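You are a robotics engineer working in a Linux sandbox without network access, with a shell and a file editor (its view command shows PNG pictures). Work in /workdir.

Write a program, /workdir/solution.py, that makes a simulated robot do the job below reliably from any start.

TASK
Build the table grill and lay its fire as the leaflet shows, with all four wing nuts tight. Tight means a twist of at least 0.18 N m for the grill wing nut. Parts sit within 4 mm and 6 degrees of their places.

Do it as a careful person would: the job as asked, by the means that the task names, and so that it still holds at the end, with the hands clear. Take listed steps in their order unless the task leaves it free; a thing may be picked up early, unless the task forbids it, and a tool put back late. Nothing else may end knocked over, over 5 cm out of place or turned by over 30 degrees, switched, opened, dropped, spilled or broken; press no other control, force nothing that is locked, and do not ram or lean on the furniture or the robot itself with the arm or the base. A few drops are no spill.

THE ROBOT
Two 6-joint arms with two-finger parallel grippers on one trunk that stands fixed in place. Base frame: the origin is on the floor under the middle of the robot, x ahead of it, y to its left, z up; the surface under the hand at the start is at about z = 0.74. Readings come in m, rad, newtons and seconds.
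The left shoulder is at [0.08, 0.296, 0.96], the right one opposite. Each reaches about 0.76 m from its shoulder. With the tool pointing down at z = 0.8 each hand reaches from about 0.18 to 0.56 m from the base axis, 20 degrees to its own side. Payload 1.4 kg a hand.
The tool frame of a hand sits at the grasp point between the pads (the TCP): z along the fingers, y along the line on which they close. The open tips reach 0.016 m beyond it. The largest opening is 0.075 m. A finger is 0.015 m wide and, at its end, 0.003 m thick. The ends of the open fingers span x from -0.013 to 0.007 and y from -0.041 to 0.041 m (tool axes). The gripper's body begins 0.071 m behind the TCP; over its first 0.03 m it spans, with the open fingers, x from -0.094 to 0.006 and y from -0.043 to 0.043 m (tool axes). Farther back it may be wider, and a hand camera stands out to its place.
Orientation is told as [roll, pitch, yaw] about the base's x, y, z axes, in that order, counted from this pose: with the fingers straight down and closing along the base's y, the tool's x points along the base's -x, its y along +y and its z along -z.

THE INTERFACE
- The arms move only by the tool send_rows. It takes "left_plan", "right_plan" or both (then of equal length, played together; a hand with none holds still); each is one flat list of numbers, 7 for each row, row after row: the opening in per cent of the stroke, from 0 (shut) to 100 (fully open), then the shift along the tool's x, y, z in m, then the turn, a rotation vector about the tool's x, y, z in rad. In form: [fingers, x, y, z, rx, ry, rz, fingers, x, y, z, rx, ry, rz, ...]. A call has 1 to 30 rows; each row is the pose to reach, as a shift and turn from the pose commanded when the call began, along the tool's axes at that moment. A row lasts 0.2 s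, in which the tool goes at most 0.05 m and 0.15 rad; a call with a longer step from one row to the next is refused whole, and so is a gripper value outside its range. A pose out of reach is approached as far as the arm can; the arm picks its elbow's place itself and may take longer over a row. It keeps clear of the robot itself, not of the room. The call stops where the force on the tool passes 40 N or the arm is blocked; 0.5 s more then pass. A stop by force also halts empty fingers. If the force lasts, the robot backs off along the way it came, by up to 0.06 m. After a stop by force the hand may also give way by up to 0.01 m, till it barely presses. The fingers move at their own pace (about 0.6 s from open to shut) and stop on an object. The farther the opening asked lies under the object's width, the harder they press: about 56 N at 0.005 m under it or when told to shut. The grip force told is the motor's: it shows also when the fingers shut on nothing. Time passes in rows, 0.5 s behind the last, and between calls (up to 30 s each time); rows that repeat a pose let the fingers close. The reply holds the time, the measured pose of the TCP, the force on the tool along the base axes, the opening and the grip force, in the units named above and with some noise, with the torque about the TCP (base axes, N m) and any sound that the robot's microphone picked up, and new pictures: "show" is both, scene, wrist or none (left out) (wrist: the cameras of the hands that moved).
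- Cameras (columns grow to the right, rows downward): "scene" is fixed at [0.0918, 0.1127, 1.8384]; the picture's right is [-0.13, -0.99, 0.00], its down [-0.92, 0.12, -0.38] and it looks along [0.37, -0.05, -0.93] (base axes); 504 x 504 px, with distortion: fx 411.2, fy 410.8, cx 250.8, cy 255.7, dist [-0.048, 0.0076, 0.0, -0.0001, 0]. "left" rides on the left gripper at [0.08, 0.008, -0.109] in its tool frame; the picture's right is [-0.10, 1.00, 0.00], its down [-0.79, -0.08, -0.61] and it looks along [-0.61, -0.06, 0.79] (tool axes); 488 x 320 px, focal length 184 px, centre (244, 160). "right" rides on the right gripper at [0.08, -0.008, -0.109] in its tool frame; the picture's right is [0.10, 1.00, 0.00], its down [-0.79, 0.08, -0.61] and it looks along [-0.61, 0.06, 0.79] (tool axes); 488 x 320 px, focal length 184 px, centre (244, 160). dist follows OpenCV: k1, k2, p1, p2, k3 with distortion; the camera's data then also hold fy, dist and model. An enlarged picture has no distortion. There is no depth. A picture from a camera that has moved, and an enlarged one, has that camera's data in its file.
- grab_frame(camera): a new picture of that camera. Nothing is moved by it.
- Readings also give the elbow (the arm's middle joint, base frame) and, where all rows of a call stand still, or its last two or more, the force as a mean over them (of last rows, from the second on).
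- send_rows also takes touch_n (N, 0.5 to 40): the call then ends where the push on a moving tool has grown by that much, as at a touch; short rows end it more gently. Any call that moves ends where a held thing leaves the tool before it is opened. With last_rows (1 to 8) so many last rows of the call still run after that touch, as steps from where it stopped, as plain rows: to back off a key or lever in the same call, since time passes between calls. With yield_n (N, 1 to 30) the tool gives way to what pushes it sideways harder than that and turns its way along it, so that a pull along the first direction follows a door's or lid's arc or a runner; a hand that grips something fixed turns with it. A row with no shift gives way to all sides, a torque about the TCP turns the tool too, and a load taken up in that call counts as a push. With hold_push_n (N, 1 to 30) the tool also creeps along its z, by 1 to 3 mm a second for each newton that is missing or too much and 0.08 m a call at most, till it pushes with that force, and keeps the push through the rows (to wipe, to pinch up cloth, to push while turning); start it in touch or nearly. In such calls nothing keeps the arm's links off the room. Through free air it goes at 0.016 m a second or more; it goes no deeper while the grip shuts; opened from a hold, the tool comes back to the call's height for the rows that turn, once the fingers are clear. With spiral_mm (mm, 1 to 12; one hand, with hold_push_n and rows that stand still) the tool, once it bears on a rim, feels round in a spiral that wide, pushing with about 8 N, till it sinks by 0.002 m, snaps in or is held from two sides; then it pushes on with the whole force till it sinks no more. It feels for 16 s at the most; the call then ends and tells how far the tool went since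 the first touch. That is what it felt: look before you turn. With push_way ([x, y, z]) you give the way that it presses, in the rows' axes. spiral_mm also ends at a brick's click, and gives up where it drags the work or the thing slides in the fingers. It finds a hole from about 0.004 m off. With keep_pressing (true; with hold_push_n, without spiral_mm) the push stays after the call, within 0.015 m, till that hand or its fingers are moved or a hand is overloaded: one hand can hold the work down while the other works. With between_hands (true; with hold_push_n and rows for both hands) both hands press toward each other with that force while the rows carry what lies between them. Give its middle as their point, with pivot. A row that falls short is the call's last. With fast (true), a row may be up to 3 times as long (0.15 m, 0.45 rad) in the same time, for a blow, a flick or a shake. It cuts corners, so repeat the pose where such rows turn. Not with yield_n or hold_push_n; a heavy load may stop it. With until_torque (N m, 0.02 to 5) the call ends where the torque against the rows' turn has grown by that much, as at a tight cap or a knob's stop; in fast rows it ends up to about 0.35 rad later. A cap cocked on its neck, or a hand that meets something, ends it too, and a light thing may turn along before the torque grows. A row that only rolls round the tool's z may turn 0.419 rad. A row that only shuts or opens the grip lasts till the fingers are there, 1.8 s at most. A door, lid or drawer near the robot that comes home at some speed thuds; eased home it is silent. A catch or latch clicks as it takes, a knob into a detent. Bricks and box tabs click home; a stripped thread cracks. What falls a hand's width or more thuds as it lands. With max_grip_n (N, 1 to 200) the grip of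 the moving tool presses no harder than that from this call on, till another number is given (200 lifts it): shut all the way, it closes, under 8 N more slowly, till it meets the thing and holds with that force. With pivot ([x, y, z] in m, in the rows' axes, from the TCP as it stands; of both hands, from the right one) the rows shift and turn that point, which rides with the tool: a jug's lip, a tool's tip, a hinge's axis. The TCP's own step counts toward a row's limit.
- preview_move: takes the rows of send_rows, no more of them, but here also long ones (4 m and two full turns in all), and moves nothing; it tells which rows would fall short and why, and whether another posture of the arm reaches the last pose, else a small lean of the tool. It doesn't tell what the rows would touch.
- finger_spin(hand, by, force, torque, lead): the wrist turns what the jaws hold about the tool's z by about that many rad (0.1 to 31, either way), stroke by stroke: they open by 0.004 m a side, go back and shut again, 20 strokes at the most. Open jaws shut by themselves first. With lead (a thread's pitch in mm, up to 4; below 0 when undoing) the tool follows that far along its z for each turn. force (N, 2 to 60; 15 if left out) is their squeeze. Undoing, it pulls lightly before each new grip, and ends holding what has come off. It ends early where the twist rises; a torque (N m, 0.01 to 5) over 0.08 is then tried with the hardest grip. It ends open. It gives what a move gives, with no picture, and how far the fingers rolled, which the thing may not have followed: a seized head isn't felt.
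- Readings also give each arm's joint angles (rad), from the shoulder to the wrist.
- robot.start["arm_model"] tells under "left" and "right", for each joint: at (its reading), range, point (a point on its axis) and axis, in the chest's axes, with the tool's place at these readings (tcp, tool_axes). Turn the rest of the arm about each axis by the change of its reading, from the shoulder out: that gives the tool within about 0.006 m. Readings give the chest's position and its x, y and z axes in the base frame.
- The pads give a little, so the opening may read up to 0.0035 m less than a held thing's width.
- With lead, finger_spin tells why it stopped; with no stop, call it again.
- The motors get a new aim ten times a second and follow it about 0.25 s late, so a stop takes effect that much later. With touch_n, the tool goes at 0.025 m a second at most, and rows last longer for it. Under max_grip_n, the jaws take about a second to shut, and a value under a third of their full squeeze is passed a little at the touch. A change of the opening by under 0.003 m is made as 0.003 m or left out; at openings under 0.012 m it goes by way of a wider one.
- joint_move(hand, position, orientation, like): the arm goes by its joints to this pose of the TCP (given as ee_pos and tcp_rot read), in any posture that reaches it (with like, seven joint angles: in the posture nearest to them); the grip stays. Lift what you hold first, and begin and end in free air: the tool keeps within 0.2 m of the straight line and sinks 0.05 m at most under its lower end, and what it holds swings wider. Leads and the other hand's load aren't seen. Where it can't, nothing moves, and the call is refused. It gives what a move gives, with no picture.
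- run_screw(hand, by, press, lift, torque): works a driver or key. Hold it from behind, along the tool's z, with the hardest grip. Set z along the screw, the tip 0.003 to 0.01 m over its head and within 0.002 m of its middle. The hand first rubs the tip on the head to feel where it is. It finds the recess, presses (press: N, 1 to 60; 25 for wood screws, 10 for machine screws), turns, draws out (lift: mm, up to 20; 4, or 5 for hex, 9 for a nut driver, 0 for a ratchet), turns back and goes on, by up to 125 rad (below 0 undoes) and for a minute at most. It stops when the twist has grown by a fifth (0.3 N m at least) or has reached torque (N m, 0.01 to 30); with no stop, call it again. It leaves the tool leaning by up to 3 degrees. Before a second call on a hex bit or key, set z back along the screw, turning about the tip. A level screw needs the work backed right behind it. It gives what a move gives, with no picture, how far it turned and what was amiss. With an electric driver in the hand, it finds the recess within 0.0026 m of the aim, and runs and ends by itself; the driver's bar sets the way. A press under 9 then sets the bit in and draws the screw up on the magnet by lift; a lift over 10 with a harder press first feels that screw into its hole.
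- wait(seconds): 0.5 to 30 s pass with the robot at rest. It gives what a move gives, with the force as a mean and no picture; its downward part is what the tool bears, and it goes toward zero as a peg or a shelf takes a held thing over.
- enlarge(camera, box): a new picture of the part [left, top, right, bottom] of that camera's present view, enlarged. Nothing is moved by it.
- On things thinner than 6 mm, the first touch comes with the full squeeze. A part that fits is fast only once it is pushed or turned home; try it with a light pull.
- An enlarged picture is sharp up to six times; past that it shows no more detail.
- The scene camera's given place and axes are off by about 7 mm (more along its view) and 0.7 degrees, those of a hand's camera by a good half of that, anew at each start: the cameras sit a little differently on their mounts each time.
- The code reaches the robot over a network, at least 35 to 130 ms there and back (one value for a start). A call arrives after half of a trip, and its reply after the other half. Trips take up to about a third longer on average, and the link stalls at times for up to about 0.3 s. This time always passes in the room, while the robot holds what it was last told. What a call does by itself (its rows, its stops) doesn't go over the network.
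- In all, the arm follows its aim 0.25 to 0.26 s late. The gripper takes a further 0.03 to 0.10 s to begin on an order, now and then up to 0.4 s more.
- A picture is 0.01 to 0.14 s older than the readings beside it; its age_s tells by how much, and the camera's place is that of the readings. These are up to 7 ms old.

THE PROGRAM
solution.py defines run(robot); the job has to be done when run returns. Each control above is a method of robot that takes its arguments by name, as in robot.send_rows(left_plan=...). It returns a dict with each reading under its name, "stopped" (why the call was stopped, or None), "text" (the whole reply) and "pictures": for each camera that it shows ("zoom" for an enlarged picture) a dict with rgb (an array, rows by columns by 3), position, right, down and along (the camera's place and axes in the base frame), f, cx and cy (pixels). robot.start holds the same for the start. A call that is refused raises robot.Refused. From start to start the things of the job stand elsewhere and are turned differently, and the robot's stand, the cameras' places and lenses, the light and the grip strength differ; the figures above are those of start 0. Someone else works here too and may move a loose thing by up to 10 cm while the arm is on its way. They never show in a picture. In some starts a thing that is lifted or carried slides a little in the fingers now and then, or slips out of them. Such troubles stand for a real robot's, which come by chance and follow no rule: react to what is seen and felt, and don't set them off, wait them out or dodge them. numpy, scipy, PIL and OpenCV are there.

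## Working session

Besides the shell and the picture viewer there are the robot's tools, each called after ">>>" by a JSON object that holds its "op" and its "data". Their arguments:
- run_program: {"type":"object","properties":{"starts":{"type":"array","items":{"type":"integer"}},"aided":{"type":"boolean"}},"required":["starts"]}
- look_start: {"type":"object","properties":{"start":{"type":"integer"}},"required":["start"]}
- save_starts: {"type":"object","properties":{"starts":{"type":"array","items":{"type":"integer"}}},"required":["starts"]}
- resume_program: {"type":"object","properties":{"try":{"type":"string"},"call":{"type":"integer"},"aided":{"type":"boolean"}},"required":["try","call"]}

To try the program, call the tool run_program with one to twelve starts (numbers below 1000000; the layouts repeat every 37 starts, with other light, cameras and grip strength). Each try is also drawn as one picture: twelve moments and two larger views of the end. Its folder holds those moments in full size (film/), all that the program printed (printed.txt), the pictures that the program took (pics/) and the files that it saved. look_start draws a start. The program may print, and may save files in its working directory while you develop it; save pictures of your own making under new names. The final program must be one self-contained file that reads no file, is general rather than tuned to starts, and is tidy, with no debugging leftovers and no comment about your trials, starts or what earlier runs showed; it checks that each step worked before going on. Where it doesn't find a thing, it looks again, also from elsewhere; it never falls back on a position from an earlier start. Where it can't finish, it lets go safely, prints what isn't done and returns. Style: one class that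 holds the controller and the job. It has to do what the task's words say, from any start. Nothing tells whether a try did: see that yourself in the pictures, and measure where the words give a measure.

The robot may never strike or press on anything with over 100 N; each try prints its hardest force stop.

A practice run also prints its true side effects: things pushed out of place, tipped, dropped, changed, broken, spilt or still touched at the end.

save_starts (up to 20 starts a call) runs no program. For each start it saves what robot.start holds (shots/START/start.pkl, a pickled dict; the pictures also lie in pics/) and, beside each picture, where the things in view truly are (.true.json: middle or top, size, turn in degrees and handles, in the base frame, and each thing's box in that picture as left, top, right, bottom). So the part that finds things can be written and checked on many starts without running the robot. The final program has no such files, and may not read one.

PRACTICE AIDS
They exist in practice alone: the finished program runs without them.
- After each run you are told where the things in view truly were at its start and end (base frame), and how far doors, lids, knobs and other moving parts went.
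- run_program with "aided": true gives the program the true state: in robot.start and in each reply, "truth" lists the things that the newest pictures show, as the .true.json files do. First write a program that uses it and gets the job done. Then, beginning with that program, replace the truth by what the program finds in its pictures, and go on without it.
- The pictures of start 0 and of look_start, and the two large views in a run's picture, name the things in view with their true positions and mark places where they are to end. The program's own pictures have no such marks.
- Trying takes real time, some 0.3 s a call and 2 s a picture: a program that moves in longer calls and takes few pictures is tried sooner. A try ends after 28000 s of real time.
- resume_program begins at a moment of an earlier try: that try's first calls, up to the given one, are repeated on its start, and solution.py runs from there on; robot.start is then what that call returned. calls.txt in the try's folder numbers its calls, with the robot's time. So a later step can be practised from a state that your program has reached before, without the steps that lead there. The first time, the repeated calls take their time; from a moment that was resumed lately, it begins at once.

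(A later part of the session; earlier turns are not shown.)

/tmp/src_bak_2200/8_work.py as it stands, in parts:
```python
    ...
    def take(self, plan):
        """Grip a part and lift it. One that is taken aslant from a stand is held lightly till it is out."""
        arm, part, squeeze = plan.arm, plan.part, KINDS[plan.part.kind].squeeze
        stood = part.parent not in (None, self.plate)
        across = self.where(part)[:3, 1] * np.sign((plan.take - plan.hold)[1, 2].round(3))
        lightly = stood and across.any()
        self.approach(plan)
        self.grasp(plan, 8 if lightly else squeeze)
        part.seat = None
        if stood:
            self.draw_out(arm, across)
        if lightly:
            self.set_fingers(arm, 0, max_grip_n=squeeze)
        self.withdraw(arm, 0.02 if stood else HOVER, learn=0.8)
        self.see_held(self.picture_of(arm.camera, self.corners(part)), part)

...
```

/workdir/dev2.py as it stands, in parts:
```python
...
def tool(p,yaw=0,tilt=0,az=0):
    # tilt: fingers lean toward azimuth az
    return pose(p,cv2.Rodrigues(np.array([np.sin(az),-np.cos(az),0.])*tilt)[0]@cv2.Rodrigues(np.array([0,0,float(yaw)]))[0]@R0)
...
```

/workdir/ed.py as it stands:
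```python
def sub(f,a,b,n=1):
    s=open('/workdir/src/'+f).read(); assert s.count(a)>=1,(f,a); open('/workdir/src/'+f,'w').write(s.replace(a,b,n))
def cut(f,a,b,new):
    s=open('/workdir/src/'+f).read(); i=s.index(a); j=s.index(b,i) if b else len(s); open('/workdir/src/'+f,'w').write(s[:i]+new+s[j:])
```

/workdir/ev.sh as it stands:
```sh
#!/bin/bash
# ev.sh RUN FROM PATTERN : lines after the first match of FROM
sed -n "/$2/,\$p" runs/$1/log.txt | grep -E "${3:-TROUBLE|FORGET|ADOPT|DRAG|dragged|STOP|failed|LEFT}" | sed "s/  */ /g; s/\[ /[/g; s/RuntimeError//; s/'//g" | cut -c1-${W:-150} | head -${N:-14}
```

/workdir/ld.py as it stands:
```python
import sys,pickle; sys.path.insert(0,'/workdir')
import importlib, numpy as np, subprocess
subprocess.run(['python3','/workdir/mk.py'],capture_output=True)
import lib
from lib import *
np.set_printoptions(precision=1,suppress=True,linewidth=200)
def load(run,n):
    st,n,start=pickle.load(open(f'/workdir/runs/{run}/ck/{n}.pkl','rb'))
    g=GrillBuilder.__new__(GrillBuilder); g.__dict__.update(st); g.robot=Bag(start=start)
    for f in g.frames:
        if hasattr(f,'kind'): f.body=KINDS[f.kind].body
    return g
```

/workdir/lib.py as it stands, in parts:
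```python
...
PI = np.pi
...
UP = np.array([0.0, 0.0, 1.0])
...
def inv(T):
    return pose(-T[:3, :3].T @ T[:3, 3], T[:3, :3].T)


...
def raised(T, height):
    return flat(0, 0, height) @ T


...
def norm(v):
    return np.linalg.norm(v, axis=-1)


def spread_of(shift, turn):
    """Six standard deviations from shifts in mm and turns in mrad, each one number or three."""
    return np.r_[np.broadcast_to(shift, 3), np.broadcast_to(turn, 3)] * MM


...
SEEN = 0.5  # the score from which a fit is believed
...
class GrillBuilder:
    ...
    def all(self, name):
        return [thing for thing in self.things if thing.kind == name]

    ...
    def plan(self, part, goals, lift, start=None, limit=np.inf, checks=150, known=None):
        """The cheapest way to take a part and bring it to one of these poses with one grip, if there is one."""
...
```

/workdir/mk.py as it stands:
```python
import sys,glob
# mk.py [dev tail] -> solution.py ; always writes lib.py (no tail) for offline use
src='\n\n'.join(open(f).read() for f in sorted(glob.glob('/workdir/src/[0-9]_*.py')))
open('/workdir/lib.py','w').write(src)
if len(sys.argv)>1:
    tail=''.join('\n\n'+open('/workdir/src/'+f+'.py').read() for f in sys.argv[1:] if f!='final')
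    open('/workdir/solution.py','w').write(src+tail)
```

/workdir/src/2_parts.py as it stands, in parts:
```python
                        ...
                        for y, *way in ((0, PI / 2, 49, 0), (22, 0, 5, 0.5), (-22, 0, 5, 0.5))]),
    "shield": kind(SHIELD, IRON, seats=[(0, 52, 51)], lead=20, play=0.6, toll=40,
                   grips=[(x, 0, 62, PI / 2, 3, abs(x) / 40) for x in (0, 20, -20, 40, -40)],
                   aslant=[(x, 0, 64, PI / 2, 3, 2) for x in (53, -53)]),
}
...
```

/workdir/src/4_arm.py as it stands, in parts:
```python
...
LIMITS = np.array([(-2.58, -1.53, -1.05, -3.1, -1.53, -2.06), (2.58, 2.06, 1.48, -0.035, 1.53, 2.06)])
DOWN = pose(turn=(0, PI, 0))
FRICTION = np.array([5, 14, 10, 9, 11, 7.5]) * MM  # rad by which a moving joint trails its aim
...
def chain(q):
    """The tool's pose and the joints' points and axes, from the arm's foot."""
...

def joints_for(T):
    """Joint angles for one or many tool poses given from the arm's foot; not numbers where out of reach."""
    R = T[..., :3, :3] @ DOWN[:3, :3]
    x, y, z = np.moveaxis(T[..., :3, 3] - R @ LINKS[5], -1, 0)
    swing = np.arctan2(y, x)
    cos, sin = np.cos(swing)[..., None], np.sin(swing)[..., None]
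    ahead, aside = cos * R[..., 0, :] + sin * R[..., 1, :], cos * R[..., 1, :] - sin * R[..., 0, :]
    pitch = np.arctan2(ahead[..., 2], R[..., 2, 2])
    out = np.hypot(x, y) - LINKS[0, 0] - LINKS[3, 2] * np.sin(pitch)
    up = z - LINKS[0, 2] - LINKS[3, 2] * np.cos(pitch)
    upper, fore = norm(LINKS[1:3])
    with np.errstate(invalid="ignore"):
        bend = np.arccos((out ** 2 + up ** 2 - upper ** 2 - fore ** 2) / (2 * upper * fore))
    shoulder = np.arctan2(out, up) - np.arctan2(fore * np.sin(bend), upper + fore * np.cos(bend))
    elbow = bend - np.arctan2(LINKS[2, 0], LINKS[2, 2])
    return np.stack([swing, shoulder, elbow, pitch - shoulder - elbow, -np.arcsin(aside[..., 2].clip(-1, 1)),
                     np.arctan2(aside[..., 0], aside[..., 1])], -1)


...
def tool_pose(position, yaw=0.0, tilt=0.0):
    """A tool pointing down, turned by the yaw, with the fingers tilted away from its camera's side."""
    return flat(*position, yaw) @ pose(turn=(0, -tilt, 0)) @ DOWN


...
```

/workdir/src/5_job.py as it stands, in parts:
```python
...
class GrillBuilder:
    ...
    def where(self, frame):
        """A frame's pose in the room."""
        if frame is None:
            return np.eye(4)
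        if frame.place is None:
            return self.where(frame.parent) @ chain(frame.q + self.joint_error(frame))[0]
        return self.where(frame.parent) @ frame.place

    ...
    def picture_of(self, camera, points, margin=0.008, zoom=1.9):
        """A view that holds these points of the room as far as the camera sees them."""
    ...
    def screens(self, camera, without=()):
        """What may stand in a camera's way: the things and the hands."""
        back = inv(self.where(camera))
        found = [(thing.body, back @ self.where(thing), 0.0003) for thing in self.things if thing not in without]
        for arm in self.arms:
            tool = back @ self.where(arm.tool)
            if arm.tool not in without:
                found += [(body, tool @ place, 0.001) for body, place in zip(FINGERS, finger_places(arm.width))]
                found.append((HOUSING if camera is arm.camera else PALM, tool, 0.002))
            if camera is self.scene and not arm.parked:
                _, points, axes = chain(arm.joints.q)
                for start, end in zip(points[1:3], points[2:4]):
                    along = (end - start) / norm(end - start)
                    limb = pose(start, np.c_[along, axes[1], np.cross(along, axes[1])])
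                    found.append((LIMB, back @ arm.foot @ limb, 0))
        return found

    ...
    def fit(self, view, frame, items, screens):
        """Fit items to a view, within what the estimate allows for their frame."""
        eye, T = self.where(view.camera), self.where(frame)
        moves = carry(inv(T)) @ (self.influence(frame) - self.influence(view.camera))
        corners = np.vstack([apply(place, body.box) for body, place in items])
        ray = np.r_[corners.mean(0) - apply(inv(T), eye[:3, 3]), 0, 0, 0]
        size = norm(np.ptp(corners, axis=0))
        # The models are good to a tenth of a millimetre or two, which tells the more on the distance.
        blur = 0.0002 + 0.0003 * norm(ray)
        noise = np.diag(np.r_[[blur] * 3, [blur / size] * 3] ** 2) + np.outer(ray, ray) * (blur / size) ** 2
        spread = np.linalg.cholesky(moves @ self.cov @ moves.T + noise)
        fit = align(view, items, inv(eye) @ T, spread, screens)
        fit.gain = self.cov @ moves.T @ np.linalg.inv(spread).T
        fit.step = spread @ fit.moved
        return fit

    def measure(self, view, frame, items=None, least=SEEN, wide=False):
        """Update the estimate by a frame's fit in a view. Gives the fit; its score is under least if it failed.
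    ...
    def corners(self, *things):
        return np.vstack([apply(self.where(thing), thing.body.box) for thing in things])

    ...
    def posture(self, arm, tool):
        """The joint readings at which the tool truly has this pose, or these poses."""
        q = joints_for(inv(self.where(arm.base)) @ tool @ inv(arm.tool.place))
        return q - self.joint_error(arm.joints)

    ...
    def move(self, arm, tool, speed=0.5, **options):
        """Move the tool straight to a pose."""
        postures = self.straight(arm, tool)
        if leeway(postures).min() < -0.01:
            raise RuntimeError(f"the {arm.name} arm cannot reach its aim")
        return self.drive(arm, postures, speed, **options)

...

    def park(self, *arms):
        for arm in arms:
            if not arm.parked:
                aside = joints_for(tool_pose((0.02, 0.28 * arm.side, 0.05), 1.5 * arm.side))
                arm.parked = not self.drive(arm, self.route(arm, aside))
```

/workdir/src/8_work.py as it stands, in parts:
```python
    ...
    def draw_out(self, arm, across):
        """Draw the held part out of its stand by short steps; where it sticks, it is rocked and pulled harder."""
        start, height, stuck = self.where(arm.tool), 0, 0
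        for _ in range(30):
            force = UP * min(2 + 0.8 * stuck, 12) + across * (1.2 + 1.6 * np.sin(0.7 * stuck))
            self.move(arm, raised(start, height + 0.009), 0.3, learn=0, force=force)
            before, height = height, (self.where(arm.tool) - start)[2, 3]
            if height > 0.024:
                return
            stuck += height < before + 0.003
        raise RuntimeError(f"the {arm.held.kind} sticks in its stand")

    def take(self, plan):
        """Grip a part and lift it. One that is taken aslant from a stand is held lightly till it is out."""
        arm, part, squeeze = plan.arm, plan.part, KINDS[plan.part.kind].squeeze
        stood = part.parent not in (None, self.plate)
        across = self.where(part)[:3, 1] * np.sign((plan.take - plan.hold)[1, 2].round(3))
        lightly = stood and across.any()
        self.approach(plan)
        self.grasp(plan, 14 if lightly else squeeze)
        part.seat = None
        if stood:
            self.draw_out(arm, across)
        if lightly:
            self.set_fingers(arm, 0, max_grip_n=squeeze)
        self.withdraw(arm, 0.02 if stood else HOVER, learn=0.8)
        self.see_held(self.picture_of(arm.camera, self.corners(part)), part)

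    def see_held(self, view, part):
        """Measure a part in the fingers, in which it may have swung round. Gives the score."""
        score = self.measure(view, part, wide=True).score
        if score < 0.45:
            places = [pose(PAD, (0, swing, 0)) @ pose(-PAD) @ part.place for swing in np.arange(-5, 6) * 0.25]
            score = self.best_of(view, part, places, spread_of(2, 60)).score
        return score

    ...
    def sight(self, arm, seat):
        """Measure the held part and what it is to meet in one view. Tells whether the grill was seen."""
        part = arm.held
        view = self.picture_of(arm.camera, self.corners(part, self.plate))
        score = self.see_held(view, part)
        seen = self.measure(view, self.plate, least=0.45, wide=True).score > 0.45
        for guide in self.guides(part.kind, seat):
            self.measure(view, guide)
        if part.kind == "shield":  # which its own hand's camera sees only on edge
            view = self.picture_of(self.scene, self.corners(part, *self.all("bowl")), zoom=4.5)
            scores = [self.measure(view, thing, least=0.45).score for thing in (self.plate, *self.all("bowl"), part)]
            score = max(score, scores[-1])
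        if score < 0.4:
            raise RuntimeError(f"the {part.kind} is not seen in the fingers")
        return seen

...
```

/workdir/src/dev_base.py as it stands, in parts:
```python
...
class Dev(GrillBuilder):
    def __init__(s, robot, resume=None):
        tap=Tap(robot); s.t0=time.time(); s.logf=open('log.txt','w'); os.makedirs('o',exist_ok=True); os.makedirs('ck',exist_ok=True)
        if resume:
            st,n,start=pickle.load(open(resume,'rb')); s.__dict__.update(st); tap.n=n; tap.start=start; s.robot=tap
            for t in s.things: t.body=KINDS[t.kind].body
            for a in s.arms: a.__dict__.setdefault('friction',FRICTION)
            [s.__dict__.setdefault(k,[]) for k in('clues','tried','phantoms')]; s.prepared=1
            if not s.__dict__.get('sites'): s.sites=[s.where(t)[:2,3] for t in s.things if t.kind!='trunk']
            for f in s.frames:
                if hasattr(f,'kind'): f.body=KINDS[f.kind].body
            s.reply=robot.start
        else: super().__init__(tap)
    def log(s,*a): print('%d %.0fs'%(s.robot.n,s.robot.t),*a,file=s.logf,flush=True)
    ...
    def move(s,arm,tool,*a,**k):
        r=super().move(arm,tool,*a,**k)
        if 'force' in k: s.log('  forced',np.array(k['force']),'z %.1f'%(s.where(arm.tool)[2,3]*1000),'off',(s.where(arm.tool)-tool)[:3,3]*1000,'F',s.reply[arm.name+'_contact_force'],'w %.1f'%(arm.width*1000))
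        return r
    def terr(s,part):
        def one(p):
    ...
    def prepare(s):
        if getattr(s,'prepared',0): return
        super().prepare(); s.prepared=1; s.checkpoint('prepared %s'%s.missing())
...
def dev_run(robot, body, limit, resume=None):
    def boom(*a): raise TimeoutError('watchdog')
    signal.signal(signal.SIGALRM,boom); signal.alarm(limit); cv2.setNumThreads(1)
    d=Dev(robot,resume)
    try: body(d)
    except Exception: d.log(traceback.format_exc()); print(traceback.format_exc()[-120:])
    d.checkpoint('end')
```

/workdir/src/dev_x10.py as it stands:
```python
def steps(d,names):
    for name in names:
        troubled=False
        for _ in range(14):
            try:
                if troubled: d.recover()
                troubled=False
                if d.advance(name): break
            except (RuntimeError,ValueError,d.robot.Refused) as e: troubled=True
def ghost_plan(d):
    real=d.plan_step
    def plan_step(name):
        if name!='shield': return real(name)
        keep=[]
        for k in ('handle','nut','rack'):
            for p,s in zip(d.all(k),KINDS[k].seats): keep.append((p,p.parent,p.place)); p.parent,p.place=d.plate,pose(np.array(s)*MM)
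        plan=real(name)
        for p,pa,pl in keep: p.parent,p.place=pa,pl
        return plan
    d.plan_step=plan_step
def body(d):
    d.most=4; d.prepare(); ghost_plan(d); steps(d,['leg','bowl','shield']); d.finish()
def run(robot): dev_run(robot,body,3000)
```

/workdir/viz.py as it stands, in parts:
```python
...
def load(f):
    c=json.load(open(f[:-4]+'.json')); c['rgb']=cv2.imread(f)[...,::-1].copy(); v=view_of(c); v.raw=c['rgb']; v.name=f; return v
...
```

```bash
cd /workdir; cat > /tmp/e3.py <<'E'
import sys; sys.path.insert(0,'/workdir')
from ed import *
sub('2_parts.py','''play=0.6, toll=40,
                   grips=[(x, 0, 62, PI / 2, 3, abs(x) / 40) for x in (0, 20, -20, 40, -40)],
                   aslant=[(x, 0, 64, PI / 2, 3, 2) for x in (53, -53)]),''','''play=0.6, toll=25,
                   grips=[(x, 0, 62, PI / 2, 3, (x / 25) ** 2) for x in (0, 20, -20, 40, -40)],
                   aslant=[(x, 0, 66, PI / 2, 3, 0.5 + (x / 16) ** 2) for x in (0, 12, -12, 24, -24)]),''')
sub('4_arm.py','''def joints_for(T):
    """Joint angles for one or many tool poses given from the arm's foot; not numbers where out of reach."""''','''def joints_for(T, slack=0.0):
    """Joint angles for one or many tool poses given from the arm's foot; not numbers beyond the reach and slack."""''')
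sub('4_arm.py','''    with np.errstate(invalid="ignore"):
        bend = np.arccos((out ** 2 + up ** 2 - upper''','''    with np.errstate(invalid="ignore"):
        reach = np.hypot(out, up)
        reach = np.where(reach < REACH + slack, np.minimum(reach, REACH + (slack == 0)), reach)
        bend = np.arccos((reach ** 2 - upper''')
sub('4_arm.py','''        reach = np.where(reach < REACH + slack, np.minimum(reach, REACH + (slack == 0)), reach)
''','''        reach = np.where((REACH < reach) & (reach < REACH + slack), REACH, reach)
''')
sub('4_arm.py','DOWN = pose','REACH = 0.5111  # from the shoulder to the wrist, with the elbow at its limit\nDOWN = pose')
sub('5_job.py','@ inv(arm.tool.place))\n        return q - self','@ inv(arm.tool.place), 0.008)\n        return q - self')
sub('5_job.py','''                aside = joints_for(tool_pose((0.02, 0.28 * arm.side, 0.05), 1.5 * arm.side))''','''                aside = joints_for(tool_pose((0.04, 0.3 * arm.side, 0.05), -0.3 * arm.side, 0.25))''')
sub('5_job.py','''    def park(self, *arms):
''','''    def park(self, *arms):
        """Swing arms aside, with their cameras turned to the table."""
''')
sub('5_job.py','if camera is self.scene and not arm.parked:','if camera is not arm.camera and not arm.parked:')
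sub('5_job.py','''        spread = np.linalg.cholesky(''','''        if frame in self.all("shield") and frame.parent is view.camera.parent:  # seen on edge
            noise += np.diag(spread_of((10, 0, 10), (0, 200, 0)) ** 2)
        spread = np.linalg.cholesky(''')
cut('8_work.py','''        if part.kind == "shield":  # which its own''','''        if score < 0.4:''','''        # The shield's own hand sees it only on edge.
        for camera in (self.arms[arm.side > 0].camera, self.scene) if part.kind == "shield" else ():
            view = self.picture_of(camera, self.corners(part, self.plate), 0.015, zoom=5)
            if self.measure(view, self.plate, least=0.45, wide=True).score > 0.45 and self.see_held(view, part) > SEEN:
                return seen
''')
cut('8_work.py','''            force = UP * min(2 + 0.8''','''            stuck +=''','''            force = UP * min(2 + 0.8 * stuck, 12) + across * (2 + 2 * np.sin(0.5 * stuck))
            self.move(arm, raised(start, height + 0.009), 0.3, learn=0, force=force)
            before, height = height, (self.where(arm.tool) - start)[2, 3]
            if height > 0.024 and arm.width < arm.plan.width + 0.0005:
                return
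''')
sub('8_work.py','14 if lightly','16 if lightly')
E
python3 /tmp/e3.py; python3 mk.py; python3 - <<'E'
from lib import *
for s in (1,-1): print(joints_for(tool_pose((0.04, 0.3 * s, 0.05), -0.3 * s, 0.25)).round(2), joints_for(tool_pose((0.02, 0.28 * s, 0.05), 1.5*s)).round(2))
print(Bag(a=np.zeros(3),b=1) in [Bag(a=np.zeros(3),b=2)] if 0 else '')
E
ONLY=shield timeout 500 python3 t27.py $(seq 0 24) | sed 's/pan leg bow//; s/han nut.* gra log lig rac//' | tr '\n' '|'; grep -h "DONE bowl" runs/044*/log.txt
```

```text
[ 1.43  0.13  0.14 -0.23 -0.25 -1.74] [ 1.5   0.2   0.08 -0.28  0.    0.  ]
[-1.43  0.13  0.14 -0.23  0.25  1.74] [-1.5   0.2   0.08 -0.28 -0.   -0.  ]

0:   shi 6L1 x0 t-30 0s|1:   shi 1 x0 t-7 0s|2:   shi 5L1 x0 t-22 0s|3:   shi 3 x-20 t23 0s|4:   shi 1 x0 t-15 0s|5:   shi 0 x0 t8 0s|6:   shi 13L3 x24 t-30 0s|7:   shi 4 x0 t-37 0s|8:   shi 17L3 x-12 t45 0s|9:   shi 1 x0 t-7 0s|10:   shi 12L2 x-12 t-45 0s|11:   shi 1 x0 t15 0s|12:   shi 3 x-20 t23 0s|13:   shi 5 x20 t-37 0s|14:   shi 0 x0 t-7 0s|15:   shi 5 x0 t-37 0s|16:   shi 6 x20 t-45 0s|17:   shi 11L3 x0 t-22 0s|18:   shi 1 x0 t-7 0s|19:   shi 1 x0 t-7 0s|20:   shi 1 x0 t15 0s|21:   shi 5 x20 t-37 0s|22:   shi 1 x0 t-15 0s|23:   shi 3 x-20 t23 0s|24:   shi 4 x0 t30 0s|490 451s == CHECKPOINT DONE bowl real 421 cpu 49
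532 425s == CHECKPOINT DONE bowl real 431 cpu 50
644 554s == CHECKPOINT DONE bowl real 520 cpu 46
522 547s == CHECKPOINT DONE bowl real 485 cpu 53
539 510s == CHECKPOINT DONE bowl real 482 cpu 46
```

```bash
cd /workdir; python3 - <<'E'
from ed import *
sub('dev_base.py','''    d=Dev(robot,resume)
''','''    if robot.start['time']>0:
        import glob
        for f in sorted(glob.glob('/workdir/runs/*/calls.log'))[::-1][:60]:
            for l in open(f):
                w=l.split()
                ck=os.path.dirname(f)+'/ck/%s.pkl'%w[0]
                if not resume and abs(float(w[1])-robot.start['time'])<.051 and os.path.exists(ck): resume=ck
        print('resume',resume); assert resume
    d=Dev(robot,resume)
''')
sub('dev_base.py',"s.prepared=1\n","s.prepared=1; s.__dict__.setdefault('drags',0); s.nt=0\n")
sub('dev_x10.py',"d.most=4; d.prepare(); ghost_plan(d);","d.most=0; d.prepare(); ghost_plan(d); [setattr(a,'parked',False) for a in d.arms];")
E
python3 mk.py dev_base dev_show dev_x10
```

```text
(no output)
```

>>> {"op": "resume_program", "data": {"try": "044_start8", "call": 539}}

```text
start 8: the program crashed; ended at 511 s after 0 calls; force stops 0; side effects: none; picture: runs/045_start8/film.png
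truly, at the start (base frame, m): grill foot plate middle [0.491, 0.065, 0.752], turned -98.0 degrees; ash pan middle [0.378, 0.516, 0.748], turned -111.0 degrees; grill leg middle [0.635, 0.181, 0.789], turned -90.0 degrees; grill leg middle [0.635, 0.137, 0.789], turned -90.0 degrees; grill leg middle [0.635, 0.093, 0.789], turned -90.0 degrees; grill leg middle [0.635, 0.049, 0.789], turned -90.0 degrees; fire bowl middle [0.547, 0.343, 0.762], turned -94.0 degrees; grill handle middle [0.326, -0.107, 0.747], turned 9.0 degrees; grill handle middle [0.464, -0.118, 0.747], turned 94.0 degrees; charcoal grate middle [0.657, -0.25, 0.747], turned -117.0 degrees; charcoal log middle [0.335, -0.415, 0.754], turned 76.0 degrees; charcoal log middle [0.578, -0.393, 0.754], turned -43.0 degrees; charcoal log middle [0.411, -0.411, 0.754], turned -172.0 degrees; wood-wool firelighter middle [0.321, -0.31, 0.755], turned 145.0 degrees; wood-wool firelighter middle [0.496, -0.368, 0.755], turned 125.0 degrees; cooking rack middle [0.418, -0.252, 0.759], turned 92.0 degrees
truly, at the end (base frame, m): grill foot plate middle [0.491, 0.065, 0.752], turned -98.0 degrees; ash pan middle [0.378, 0.516, 0.748], turned -111.0 degrees; grill leg middle [0.532, -0.041, 0.791], turned -98.0 degrees; grill leg middle [0.423, -0.027, 0.791], turned -98.0 degrees; fire bowl middle [0.491, 0.065, 0.788], turned -98.0 degrees; grill handle middle [0.326, -0.107, 0.747], turned 9.0 degrees; grill handle middle [0.464, -0.118, 0.747], turned 94.0 degrees; charcoal grate middle [0.657, -0.25, 0.747], turned -117.0 degrees; charcoal log middle [0.335, -0.415, 0.754], turned 76.0 degrees; charcoal log middle [0.578, -0.393, 0.754], turned -43.0 degrees; charcoal log middle [0.411, -0.411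, 0.754], turned -172.0 degrees; wood-wool firelighter middle [0.321, -0.31, 0.755], turned 145.0 degrees; wood-wool firelighter middle [0.496, -0.368, 0.755], turned 125.0 degrees; cooking rack middle [0.418, -0.252, 0.759], turned 92.0 degrees; wind shield middle [0.634, -0.055, 0.783], turned -90.0 degrees; grill wing nut middle [0.308, 0.242, 0.749], turned 57.0 degrees
resume None
Traceback (most recent call last):
  File "solution.py", line 2225, in run
    def run(robot): dev_run(robot,body,3000)
                    ~~~~~~~^^^^^^^^^^^^^^^^^
  File "solution.py", line 2190, in dev_run
    print('resume',resume); assert resume
                                   ^^^^^^
AssertionError
```

```bash
cd /workdir; tail -2 runs/045_start8/calls.txt | cut -c1-150; grep -E "^53[5-9] " runs/044_start8/calls.txt | cut -c1-100; grep -E "^53[5-9] " runs/044_start8/calls.log | cut -c1-60; python3 - <<'E'
from ed import *
cut('dev_base.py','''        for f in sorted(glob.glob('/workdir/runs/*/calls.log'))''','''        print('resume',resume)''','''        for f in sorted(glob.glob('/workdir/runs/*/log.txt'))[::-1][:60]:
            for l in open(f):
                w=l.split()
                if not resume and 'CHECKPOINT' in l and abs(float(w[1][:-1])-robot.start['time'])<1.6:
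                    ck=os.path.dirname(f)+'/ck/%s.pkl'%w[0]; st=pickle.load(open(ck,'rb'))[0]
                    if all(norm((a.foot@chain(a.joints.q)[0])[:3,3]-robot.start[a.name+'_ee_pos'])<.0006 for a in st['arms']): resume=ck
''')
sub('dev_base.py',"if robot.start['time']>0:","if robot.start.get('time',1)>0:")
E
python3 mk.py dev_base dev_show dev_x10
```

```text
538 510.3 s enlarge
539 510.5 s enlarge
535 509.9 s send_rows
536 510.0 s enlarge
537 510.2 s enlarge
538 510.3 s enlarge
539 510.5 s enlarge
535 509.9 send_rows {'left_plan': 5} None [5.5, -4.4, -1.7] 
```

>>> {"op": "resume_program", "data": {"try": "044_start8", "call": 539}}

```text
start 8: the program crashed; ended at 511 s after 0 calls; force stops 0; side effects: none; picture: runs/046_start8/film.png
truly, at the start (base frame, m): grill foot plate middle [0.491, 0.065, 0.752], turned -98.0 degrees; ash pan middle [0.378, 0.516, 0.748], turned -111.0 degrees; grill leg middle [0.635, 0.181, 0.789], turned -90.0 degrees; grill leg middle [0.635, 0.137, 0.789], turned -90.0 degrees; grill leg middle [0.635, 0.093, 0.789], turned -90.0 degrees; grill leg middle [0.635, 0.049, 0.789], turned -90.0 degrees; fire bowl middle [0.547, 0.343, 0.762], turned -94.0 degrees; grill handle middle [0.326, -0.107, 0.747], turned 9.0 degrees; grill handle middle [0.464, -0.118, 0.747], turned 94.0 degrees; charcoal grate middle [0.657, -0.25, 0.747], turned -117.0 degrees; charcoal log middle [0.335, -0.415, 0.754], turned 76.0 degrees; charcoal log middle [0.578, -0.393, 0.754], turned -43.0 degrees; charcoal log middle [0.411, -0.411, 0.754], turned -172.0 degrees; wood-wool firelighter middle [0.321, -0.31, 0.755], turned 145.0 degrees; wood-wool firelighter middle [0.496, -0.368, 0.755], turned 125.0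 degrees; cooking rack middle [0.418, -0.252, 0.759], turned 92.0 degrees
truly, at the end (base frame, m): grill foot plate middle [0.491, 0.065, 0.752], turned -98.0 degrees; ash pan middle [0.378, 0.516, 0.748], turned -111.0 degrees; grill leg middle [0.532, -0.041, 0.791], turned -98.0 degrees; grill leg middle [0.423, -0.027, 0.791], turned -98.0 degrees; fire bowl middle [0.491, 0.065, 0.788], turned -98.0 degrees; grill handle middle [0.326, -0.107, 0.747], turned 9.0 degrees; grill handle middle [0.464, -0.118, 0.747], turned 94.0 degrees; charcoal grate middle [0.657, -0.25, 0.747], turned -117.0 degrees; charcoal log middle [0.335, -0.415, 0.754], turned 76.0 degrees; charcoal log middle [0.578, -0.393, 0.754], turned -43.0 degrees; charcoal log middle [0.411, -0.411, 0.754], turned -172.0 degrees; wood-wool firelighter middle [0.321, -0.31, 0.755], turned 145.0 degrees; wood-wool firelighter middle [0.496, -0.368, 0.755], turned 125.0 degrees; cooking rack middle [0.418, -0.252, 0.759], turned 92.0 degrees; wind shield middle [0.634, -0.055, 0.783], turned -90.0 degrees; grill wing nut middle [0.321, 0.169, 0.749], turned -110.0 degrees
resume None
Traceback (most recent call last):
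  File "solution.py", line 2226, in run
    def run(robot): dev_run(robot,body,3000)
                    ~~~~~~~^^^^^^^^^^^^^^^^^
  File "solution.py", line 2191, in dev_run
    print('resume',resume); assert resume
                                   ^^^^^^
AssertionError
```

```bash
cd /workdir; grep -n "resume\|pkl" src/dev_x[1-7].py | cut -c1-200; ls runs/044_start8/ck | tr '\n' ' '; python3 - <<'E'
from ed import *
sub('dev_base.py',"print('resume',resume)","print('resume',resume or (robot.start['time'],list(robot.start)[:30],len(glob.glob('/workdir/runs/*/log.txt')),os.getcwd(),robot.start.get('left_ee_pos'),robot.start.get('right_ee_pos')))")
from ld import *
g=load('044_start8',539)
for a in g.arms: print((a.foot@chain(a.joints.q)[0])[:3,3]*1000)
E
python3 mk.py dev_base dev_show dev_x10
```

```text
src/dev_x3.py:3:def run(robot): dev_run(robot,body1,2000,resume='/workdir/runs/025_start1/ck/585.pkl')
src/dev_x4.py:19:    pickle.dump(out,open('prev.pkl','wb'))
src/dev_x5.py:18:def run(robot): dev_run(robot,body,1500,resume='/workdir/runs/028_start1/ck/845.pkl')
src/dev_x7.py:26:    pickle.dump((out,list(truths.values())),open('bench.pkl','wb'))
1047.pkl 1062.pkl 1080.pkl 1099.pkl 1117.pkl 1139.pkl 151.pkl 178.pkl 241.pkl 269.pkl 315.pkl 347.pkl 433.pkl 539.pkl 72.pkl 98.pkl [444.7  66.4 845.8]
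[  80.8 -579.8  970.3]
```

>>> {"op": "resume_program", "data": {"try": "044_start8", "call": 539}}

```text
start 8: the program crashed; ended at 511 s after 0 calls; force stops 0; side effects: none; picture: runs/047_start8/film.png
truly, at the start (base frame, m): grill foot plate middle [0.491, 0.065, 0.752], turned -98.0 degrees; ash pan middle [0.378, 0.516, 0.748], turned -111.0 degrees; grill leg middle [0.635, 0.181, 0.789], turned -90.0 degrees; grill leg middle [0.635, 0.137, 0.789], turned -90.0 degrees; grill leg middle [0.635, 0.093, 0.789], turned -90.0 degrees; grill leg middle [0.635, 0.049, 0.789], turned -90.0 degrees; fire bowl middle [0.547, 0.343, 0.762], turned -94.0 degrees; grill handle middle [0.326, -0.107, 0.747], turned 9.0 degrees; grill handle middle [0.464, -0.118, 0.747], turned 94.0 degrees; charcoal grate middle [0.657, -0.25, 0.747], turned -117.0 degrees; charcoal log middle [0.335, -0.415, 0.754], turned 76.0 degrees; charcoal log middle [0.578, -0.393, 0.754], turned -43.0 degrees; charcoal log middle [0.411, -0.411, 0.754], turned -172.0 degrees; wood-wool firelighter middle [0.321, -0.31, 0.755], turned 145.0 degrees; wood-wool firelighter middle [0.496, -0.368, 0.755], turned 125.0 degrees; cooking rack middle [0.418, -0.252, 0.759], turned 92.0 degrees
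truly, at the end (base frame, m): grill foot plate middle [0.491, 0.065, 0.752], turned -98.0 degrees; ash pan middle [0.378, 0.516, 0.748], turned -111.0 degrees; grill leg middle [0.532, -0.041, 0.791], turned -98.0 degrees; grill leg middle [0.423, -0.027, 0.791], turned -98.0 degrees; fire bowl middle [0.491, 0.065, 0.788], turned -98.0 degrees; grill handle middle [0.326, -0.107, 0.747], turned 9.0 degrees; grill handle middle [0.464, -0.118, 0.747], turned 94.0 degrees; charcoal grate middle [0.657, -0.25, 0.747], turned -117.0 degrees; charcoal log middle [0.335, -0.415, 0.754], turned 76.0 degrees; charcoal log middle [0.578, -0.393, 0.754], turned -43.0 degrees; charcoal log middle [0.411, -0.411, 0.754], turned -172.0 degrees; wood-wool firelighter middle [0.321, -0.31, 0.755], turned 145.0 degrees; wood-wool firelighter middle [0.496, -0.368, 0.755], turned 125.0 degrees; cooking rack middle [0.418, -0.252, 0.759], turned 92.0 degrees; wind shield middle [0.634, -0.055, 0.783], turned -90.0 degrees; grill wing nut middle [0.321, 0.169, 0.749], turned -110.0 degrees
resume (510.5, ['stopped', 'text', 'time', 'left_ee_pos', 'left_tcp_rot', 'left_contact_force', 'left_ft_torque', 'left_grip_width', 'left_grip_force', 'left_joint angles', 'left_elbow', 'right_ee_pos', 'right_tcp_rot', 'right_contact_force', 'right_ft_torque', 'right_grip_width', 'right_grip_force', 'right_joint angles', 'right_elbow', 'chest position', 'chest axes', '1.89 times; it has an f, cx and cy of its own', 'pictures', 'arm_model'], 59, '/workdir/runs/047_start8', [0.4443, 0.0656, 0.8457], [0.0808, -0.5799, 0.9705])
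Traceback (most recent call last):
  File "solution.py", line 2226, in run
    def run(robot): dev_run(robot,body,3000)
                    ~~~~~~~^^^^^^^^^^^^^^^^^
  File "solution.py", line 2191, in dev_run
    print('resume',resume or (robot.start['time'],list(robot.start)[:30],len(glob.glob('/workdir/runs/*/log.txt')),os.getcwd(),robot.start.get('left_ee_pos'),robot.start.get('right_ee_pos'))); assert resume
                                                                                                                                                                                                        ^^^^^^
AssertionError
```

```bash
cd /workdir; python3 - <<'E'
from ed import *
cut('dev_base.py',"print('resume',resume or","; assert resume","print(resume)")
sub('dev_base.py','<.0006','<.004')
E
python3 mk.py dev_base dev_show dev_x10
```

```text
(no output)
```

>>> {"op": "resume_program", "data": {"try": "044_start8", "call": 539}}

```text
start 8: the program ran to its end; ended at 570 s after 45 calls; force stops 0; side effects: tb shield is still touched; tb shield does not stay where it was left; picture: runs/048_start8/film.png
truly, at the start (base frame, m): grill foot plate middle [0.491, 0.065, 0.752], turned -98.0 degrees; ash pan middle [0.378, 0.516, 0.748], turned -111.0 degrees; grill leg middle [0.635, 0.181, 0.789], turned -90.0 degrees; grill leg middle [0.635, 0.137, 0.789], turned -90.0 degrees; grill leg middle [0.635, 0.093, 0.789], turned -90.0 degrees; grill leg middle [0.635, 0.049, 0.789], turned -90.0 degrees; fire bowl middle [0.547, 0.343, 0.762], turned -94.0 degrees; grill handle middle [0.326, -0.107, 0.747], turned 9.0 degrees; grill handle middle [0.464, -0.118, 0.747], turned 94.0 degrees; charcoal grate middle [0.657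, -0.25, 0.747], turned -117.0 degrees; charcoal log middle [0.335, -0.415, 0.754], turned 76.0 degrees; charcoal log middle [0.578, -0.393, 0.754], turned -43.0 degrees; charcoal log middle [0.411, -0.411, 0.754], turned -172.0 degrees; wood-wool firelighter middle [0.321, -0.31, 0.755], turned 145.0 degrees; wood-wool firelighter middle [0.496, -0.368, 0.755], turned 125.0 degrees; cooking rack middle [0.418, -0.252, 0.759], turned 92.0 degrees
truly, at the end (base frame, m): grill foot plate middle [0.491, 0.065, 0.752], turned -98.0 degrees; ash pan middle [0.378, 0.516, 0.748], turned -111.0 degrees; grill leg middle [0.532, -0.041, 0.791], turned -98.0 degrees; grill leg middle [0.559, 0.156, 0.791], turned -8.0 degrees; grill leg middle [0.45, 0.171, 0.791], turned -8.0 degrees; grill leg middle [0.423, -0.027, 0.791], turned -98.0 degrees; fire bowl middle [0.491, 0.065, 0.788], turned -98.0 degrees; grill handle middle [0.326, -0.107, 0.747], turned 9.0 degrees; grill handle middle [0.464, -0.118, 0.747], turned 94.0 degrees; charcoal grate middle [0.657, -0.25, 0.747], turned -117.0 degrees; charcoal log middle [0.335, -0.415, 0.754], turned 76.0 degrees; charcoal log middle [0.578, -0.393, 0.754], turned -43.0 degrees; charcoal log middle [0.411, -0.411, 0.754], turned -172.0 degrees; wood-wool firelighter middle [0.496, -0.368, 0.755], turned 125.0 degrees; cooking rack middle [0.418, -0.252, 0.759], turned 92.0 degrees; wind shield middle [0.63, -0.047, 0.798], turned -92.0 degrees
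/workdir/runs/044_start8/ck/539.pkl
any troubles')
                                 ^^^^^^^^^^^^^^^^^^^^^^^^^^^^^^^^^^^^^^^
TimeoutError: too many troubles
```

```bash
cd /workdir; N=30 ./ev.sh 048_start8 "PLAN" "TROUBLE|FORGET|ADOPT|PLAN|STOP|forced|failed|held|lower|RESULT"
```

```text
539 0s PLAN shield 17 right cost 17.5 seat [-0. -52.] pad [12. 0. 66.] tilt 45 yaws 90 82 23 23 lean 0.27 from [626.9 -50.2]
555 533s forced [2. 0. 2.] z 820.4 off [1.6 -1.2 -7.2] F [-6.5, -1.4, -6.9] w 7.3
556 534s forced [3. 0. 2.8] z 820.8 off [2. -1.3 -8.6] F [-6.3, -0.2, -7.8] w 7.3
557 535s forced [3.7 0. 3.6] z 821.8 off [2.4 -1.4 -7.9] F [8.6, 1.8, -5.8] w 7.3
558 537s forced [4. 0. 4.4] z 821.8 off [2.6 -1.4 -9. ] F [-1.0, 0.6, -5.9] w 7.3
559 538s forced [3.8 0. 5.2] z 822.2 off [2.7 -1.1 -8.6] F [4.7, 0.4, -5.6] w 7.3
560 539s forced [3.2 0. 6. ] z 822.6 off [2.6 -0.7 -8.6] F [-5.2, 0.0, -8.6] w 7.3
561 540s forced [2.3 0. 6.8] z 823.4 off [2.5 -0.5 -8.2] F [8.2, 2.0, -8.4] w 7.3
562 542s forced [1.3 0. 7.6] z 823.8 off [2.3 -0.1 -8.6] F [13.0, 2.5, -9.3] w 7.3
563 543s forced [0.5 0. 8.4] z 824.1 off [2.2 0. -8.7] F [3.0, 2.0, -8.9] w 7.2
564 544s forced [0. 0. 9.2] z 825.1 off [2.3 0.3 -8. ] F [7.8, 2.2, -12.3] w 7.2
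565 545s forced [0.1 0. 10. ] z 826.2 off [1.8 1.3 -7.9] F [5.6, 1.6, -14.1] w 7.2
566 547s forced [0.6 0. 10.8] z 827.2 off [2.7 0.7 -8. ] F [6.6, 2.3, -13.7] w 7.2
567 548s forced [1.4 0. 11.6] z 830.0 off [3.1 2.1 -6.1] F [17.8, 5.8, -15.6] w 7.0
568 549s forced [2.4 0. 12. ] z 833.3 off [3. 4.8 -5.7] F [1.2, 2.2, -14.0] w 7.0
569 550s forced [2.4 0. 12. ] z 834.3 off [2.8 5.3 -8. ] F [12.3, 4.7, -14.7] w 6.9
570 552s forced [3.3 0. 12. ] z 835.5 off [2.9 5.9 -7.8] F [9.8, 5.1, -13.8] w 6.9
571 553s forced [3.9 0. 12. ] z 837.8 off [2.8 7.6 -6.7] F [9.8, 4.8, -13.1] w 6.7
572 554s forced [4. 0. 12.] z 838.9 off [2.7 8.2 -7.9] F [13.4, 6.9, -14.2] w 6.7
573 555s forced [3.6 0. 12. ] z 839.4 off [2.2 9. -8.4] F [9.8, 5.3, -13.9] w 6.7
574 557s forced [2.8 0. 12. ] z 840.0 off [2. 9.7 -8.5] F [1.1, 2.6, -14.5] w 6.6
575 558s forced [1.8 0. 12. ] z 840.8 off [1.6 10.2 -8.2] F [8.9, 5.7, -15.4] w 6.6
576 559s forced [0.9 0. 12. ] z 841.3 off [1.2 10.6 -8.5] F [13.7, 7.7, -15.5] w 6.5
577 560s forced [0.2 0. 12. ] z 841.4 off [0.8 11.1 -8.9] F [6.5, 4.7, -15.7] w 6.5
578 562s forced [0. 0. 12.] z 841.8 off [0.6 11.4 -8.6] F [7.9, 5.7, -15.0] w 6.5
579 563s forced [0.2 0. 12. ] z 842.5 off [0.3 11.7 -8.3] F [10.3, 5.4, -17.0] w 6.3
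580 564s forced [0.9 0. 12. ] z 843.0 off [0.3 12. -8.5] F [10.7, 5.9, -15.1] w 6.3
581 566s forced [1.9 0. 12. ] z 844.4 off [0.5 11.8 -7.6] F [21.8, 8.7, -15.7] w 6.3
582 567s forced [2.8 0. 12. ] z 844.8 off [0.7 12.7 -8.6] F [4.7, 5.0, -14.3] w 6.1
583 568s forced [3.6 0. 12. ] z 845.1 off [0.6 12.9 -8.7] F [0.3, 3.9, -16.2] w 6.1
```

```bash
cd /workdir; python3 - <<'E'
from ed import *
sub('8_work.py','UP * min(2 + 0.8 * stuck, 12) + across * (2 + 2 * np.sin(0.5 * stuck))','UP * min(2 + 0.7 * stuck, 10) + across * (2.5 + 2.5 * np.sin(0.5 * stuck))')
sub('8_work.py','16 if lightly','8 if lightly')
E
python3 mk.py dev_base dev_show dev_x10
```

```text
(no output)
```

>>> {"op": "resume_program", "data": {"try": "044_start8", "call": 539}}

```text
start 8: the program ran to its end; ended at 547 s after 27 calls; force stops 0; side effects: none; picture: runs/049_start8/film.png
truly, at the start (base frame, m): grill foot plate middle [0.491, 0.065, 0.752], turned -98.0 degrees; ash pan middle [0.378, 0.516, 0.748], turned -111.0 degrees; grill leg middle [0.635, 0.181, 0.789], turned -90.0 degrees; grill leg middle [0.635, 0.137, 0.789], turned -90.0 degrees; grill leg middle [0.635, 0.093, 0.789], turned -90.0 degrees; grill leg middle [0.635, 0.049, 0.789], turned -90.0 degrees; fire bowl middle [0.547, 0.343, 0.762], turned -94.0 degrees; grill handle middle [0.326, -0.107, 0.747], turned 9.0 degrees; grill handle middle [0.464, -0.118, 0.747], turned 94.0 degrees; charcoal grate middle [0.657, -0.25, 0.747], turned -117.0 degrees; charcoal log middle [0.335, -0.415, 0.754], turned 76.0 degrees; charcoal log middle [0.578, -0.393, 0.754], turned -43.0 degrees; charcoal log middle [0.411, -0.411, 0.754], turned -172.0 degrees; wood-wool firelighter middle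 [0.321, -0.31, 0.755], turned 145.0 degrees; wood-wool firelighter middle [0.496, -0.368, 0.755], turned 125.0 degrees; cooking rack middle [0.418, -0.252, 0.759], turned 92.0 degrees
truly, at the end (base frame, m): grill foot plate middle [0.491, 0.065, 0.752], turned -98.0 degrees; ash pan middle [0.378, 0.516, 0.748], turned -111.0 degrees; grill leg middle [0.532, -0.041, 0.791], turned -98.0 degrees; grill leg middle [0.559, 0.156, 0.791], turned -8.0 degrees; grill leg middle [0.45, 0.171, 0.791], turned -8.0 degrees; grill leg middle [0.423, -0.027, 0.791], turned -98.0 degrees; fire bowl middle [0.491, 0.065, 0.788], turned -98.0 degrees; grill handle middle [0.326, -0.107, 0.747], turned 9.0 degrees; grill handle middle [0.464, -0.118, 0.747], turned 94.0 degrees; charcoal grate middle [0.657, -0.25, 0.747], turned -117.0 degrees; charcoal log middle [0.335, -0.415, 0.754], turned 76.0 degrees; charcoal log middle [0.578, -0.393, 0.754], turned -43.0 degrees; charcoal log middle [0.411, -0.411, 0.754], turned -172.0 degrees; wood-wool firelighter middle [0.496, -0.368, 0.755], turned 125.0 degrees; cooking rack middle [0.418, -0.252, 0.759], turned 92.0 degrees; wind shield middle [0.633, -0.056, 0.783], turned -90.0 degrees
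/workdir/runs/044_start8/ck/539.pkl
any troubles')
                                 ^^^^^^^^^^^^^^^^^^^^^^^^^^^^^^^^^^^^^^^
TimeoutError: too many troubles
```

```bash
cd /workdir; N=22 ./ev.sh 049_start8 "PLAN" "TROUBLE|FORGET|ADOPT|PLAN|STOP|forced|failed|held|lower|RESULT"; grep -E "^(554|555|570) " runs/048_start8/calls.log runs/049_start8/calls.log | cut -c1-140
```

```text
539 0s PLAN shield 17 right cost 17.5 seat [-0. -52.] pad [12. 0. 66.] tilt 45 yaws 90 82 23 23 lean 0.27 from [626.9 -50.2]
555 533s forced [2.5 0. 2. ] z 820.9 off [1.3 -0.9 -7.1] F [-5.3, -0.4, -8.1] w 8.3
556 534s forced [3.7 0. 2.7] z 821.3 off [1.5 -0.4 -8.6] F [-12.8, -2.1, -7.4] w 8.1
557 535s forced [4.6 0. 3.4] z 822.3 off [2.1 -1.4 -8. ] F [-0.9, 2.4, -7.7] w 8.1
558 537s forced [5. 0. 4.1] z 823.0 off [2.3 -0.9 -8.3] F [6.3, 2.5, -6.6] w 7.9
559 538s forced [4.8 0. 4.8] z 823.5 off [2.4 -0.8 -8.5] F [0.3, 1.7, -7.5] w 7.9
560 539s forced [4. 0. 5.5] z 824.2 off [2.4 -0.5 -8.3] F [-1.0, 0.4, -8.3] w 7.9
561 540s forced [2.9 0. 6.2] z 826.9 off [1.7 1.8 -6.2] F [0.9, 1.2, -9.1] w 7.8
562 542s forced [1.6 0. 6.9] z 827.0 off [1.4 1.8 -8.9] F [-6.8, 0.8, -10.1] w 7.6
563 543s forced [0.6 0. 7.6] z 828.6 off [1.2 2.8 -7.4] F [0.3, 1.4, -11.1] w 7.6
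564 544s forced [0.1 0. 8.3] z 832.0 off [1. 5.1 -5.6] F [10.1, 5.3, -11.9] w 7.6
565 545s forced [0.1 0. 8.3] z 835.7 off [0.7 7.4 -5.3] F [12.1, 5.1, -8.8] w 7.3
566 547s FORGET shield 17 [674.7 -33.1 837.3]
566 547s TROUBLE shield (the shield slipped out of the fingers) [shift_on, mount, take, take, draw_out, move, move, drive, send, send, call]
 show(s,plan); super().take(plan); s.log( held,unstep(pose(-PAD)@plan.part.place@plan.hold@pose(PAD))*1000,w%.1f%(plan.arm.width*1000))
runs/048_start8/calls.log:554 531.5 send_rows {'right_plan': 1, 'max_grip_n': 16} None [-7.3, -2.7, 0.1] [0.14, 0.38, 0.77] 0.0079 34.8 ["ri
runs/048_start8/calls.log:555 532.7 send_rows {'right_plan': 3} None [-6.5, -1.4, -6.9] [0.12, 0.52, 0.7] 0.0073 32.7 ["right joints allow a
runs/048_start8/calls.log:570 551.6 send_rows {'right_plan': 3} None [9.8, 5.1, -13.8] [-0.44, 0.59, 0.57] 0.0069 30.0 ["right joints allow 
runs/049_start8/calls.log:554 531.2 send_rows {'right_plan': 1, 'max_grip_n': 8} None [1.7, -0.7, -0.6] [-0.04, 0.12, 0.49] 0.0085 21.9 ["ri
runs/049_start8/calls.log:555 532.7 send_rows {'right_plan': 4} None [-5.3, -0.4, -8.1] [0.06, 0.3, 0.52] 0.0083 20.8 ["right joints allow a
```

```bash
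cd /workdir; for r in 043_start0 043_start7 043_start8 044_start6 044_start8 044_start10 044_start17 039_start7; do grep -E -A1 "max_grip_n': (8|14|25|20)\}" runs/$r/calls.log | head -2 | sed 's/\["[lr].*//; s/send_rows//' | cut -c1-130; done; sed -n '/^554 /,/^566 /p' runs/049_start8/calls.log | sed 's/\["[lr].*//; s/send_rows//' | cut -c1-100
```

```text
86 108.9  {'left_plan': 1, 'max_grip_n': 8} None [-6.0, 2.6, 0.2] [-0.05, -0.03, -0.1] 0.0034 5.6 
87 110.1  {'left_plan': 3} None [-1.1, -0.1, -5.1] [0.06, 0.02, -0.09] 0.0036 6.4 
83 112.0  {'right_plan': 1, 'max_grip_n': 8} None [-3.6, -1.0, 0.2] [-0.06, 0.02, 0.29] 0.0035 10.5 
84 113.2  {'right_plan': 3} None [-1.6, 0.5, -5.3] [0.13, 0.1, 0.25] 0.0035 11.0 
84 121.3  {'right_plan': 1, 'max_grip_n': 8} None [-6.4, -2.1, 0.5] [-0.08, 0.24, 0.12] 0.0072 11.4 
85 122.6  {'right_plan': 3} None [-6.1, -1.0, -5.6] [0.0, 0.25, 0.12] 0.0072 11.5 
535 567.5  {'right_plan': 1, 'max_grip_n': 14} None [-14.6, -0.4, 0.1] [0.12, -0.1, 0.34] 0.005 13.4 
536 568.7  {'right_plan': 3} None [2.6, 0.1, -4.4] [-0.06, 0.12, 0.27] 0.005 13.9 
551 531.4  {'right_plan': 1, 'max_grip_n': 14} None [-1.1, -1.1, 0.5] [-0.12, 0.76, 0.35] 0.0061 40.6 
552 533.1  {'right_plan': 3} None [1.6, 1.0, -4.9] [-0.09, 0.23, 0.16] 0.0061 16.2 
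503 469.9  {'right_plan': 1, 'max_grip_n': 14} None [2.8, -0.2, 0.7] [0.02, 0.35, 0.31] 0.0049 17.9 
504 471.0  {'right_plan': 3} None [-2.3, 1.1, -3.9] [-0.01, 0.29, 0.33] 0.0049 17.9 
656 571.8  {'left_plan': 1, 'max_grip_n': 14} None [9.9, -1.7, 0.6] [0.03, 0.46, -0.55] 0.0065 14.6 
657 573.0  {'left_plan': 3} None [0.0, -0.7, -5.7] [-0.15, 0.47, -0.44] 0.0065 14.6 
1974 2131.4  {'right_plan': 1, 'max_grip_n': 25} None [-0.1, 0.2, 1.5] [-0.09, 0.04, -0.02] 0.0493 21.3 
1975 2133.0  {'right_plan': 5} None [0.3, -0.3, -4.8] [-0.01, -0.1, -0.04] 0.0493 21.5 
554 531.2  {'right_plan': 1, 'max_grip_n': 8} None [1.7, -0.7, -0.6] [-0.04, 0.12, 0.49] 0.0085 21.9
555 532.7  {'right_plan': 4} None [-5.3, -0.4, -8.1] [0.06, 0.3, 0.52] 0.0083 20.8 
556 534.1  {'right_plan': 3} None [-12.8, -2.1, -7.4] [-0.15, 0.18, 0.61] 0.0081 21.0 
557 535.3  {'right_plan': 3} None [-0.9, 2.4, -7.7] [-0.34, 0.51, 0.4] 0.0081 19.9 
558 536.6  {'right_plan': 3} None [6.3, 2.5, -6.6] [-0.23, 0.48, 0.51] 0.0079 19.4 
559 537.9  {'right_plan': 3} None [0.3, 1.7, -7.5] [-0.28, 0.44, 0.48] 0.0079 19.7 
560 539.1  {'right_plan': 3} None [-1.0, 0.4, -8.3] [-0.33, 0.46, 0.41] 0.0079 19.0 
561 540.4  {'right_plan': 3} None [0.9, 1.2, -9.1] [-0.3, 0.42, 0.4] 0.0078 18.8 
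562 541.6  {'right_plan': 3} None [-6.8, 0.8, -10.1] [-0.2, 0.19, 0.48] 0.0076 19.3 
563 542.9  {'right_plan': 3} None [0.3, 1.4, -11.1] [-0.28, 0.37, 0.36] 0.0076 18.4 
564 544.1  {'right_plan': 3} None [10.1, 5.3, -11.9] [-0.25, 0.1, 0.39] 0.0076 17.7 
565 545.4  {'right_plan': 3} None [12.1, 5.1, -8.8] [-0.32, 0.35, 0.3] 0.0073 16.6 
566 547.3  {'right_plan': 3} stopped in row 3 (right hand): the held thing left the tool; the comman
```

```bash
cd /workdir; python3 - <<'E'
from ed import *
sub('8_work.py','            force = UP * min(2 + 0.7 * stuck, 10) + across * (2.5 + 2.5 * np.sin(0.5 * stuck))','''            upright = 0.18 * self.reply[f"{arm.name}_grip_force"] * (1 + 0.5 * np.sin(1.3 * stuck))
            force = UP * min(3 + stuck, 10) + across * min(upright, 7)''')
sub('8_work.py','8 if lightly','15 if lightly')
sub('2_parts.py','aslant=[(x, 0, 66, PI / 2, 3, 0.5 + (x / 16) ** 2)','aslant=[(x, 0, 75, PI / 2, 3, 2 + (x / 12) ** 2)')
sub('dev_base.py',"'w %.1f'%(arm.width*1000))\n        return r\n    def terr","'w %.1f'%(arm.width*1000),s.reply[arm.name+'_grip_force'])\n        return r\n    def terr")
E
python3 mk.py dev_base dev_show dev_x10; ONLY=shield timeout 500 python3 t27.py 0 2 6 8 10 17 | sed 's/pan leg bow//; s/han nut.* gra log lig rac//' | tr '\n' '|'
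```

```text
0:   shi 6 x20 t-45 0s|2:   shi 5 x20 t-37 0s|6:   shi 16L3 x24 t-30 0s|8:   shi 19L3 x-12 t45 0s|10:   shi 13L2 x0 t-45 0s|17:   shi 12L3 x0 t-22 0s|
```

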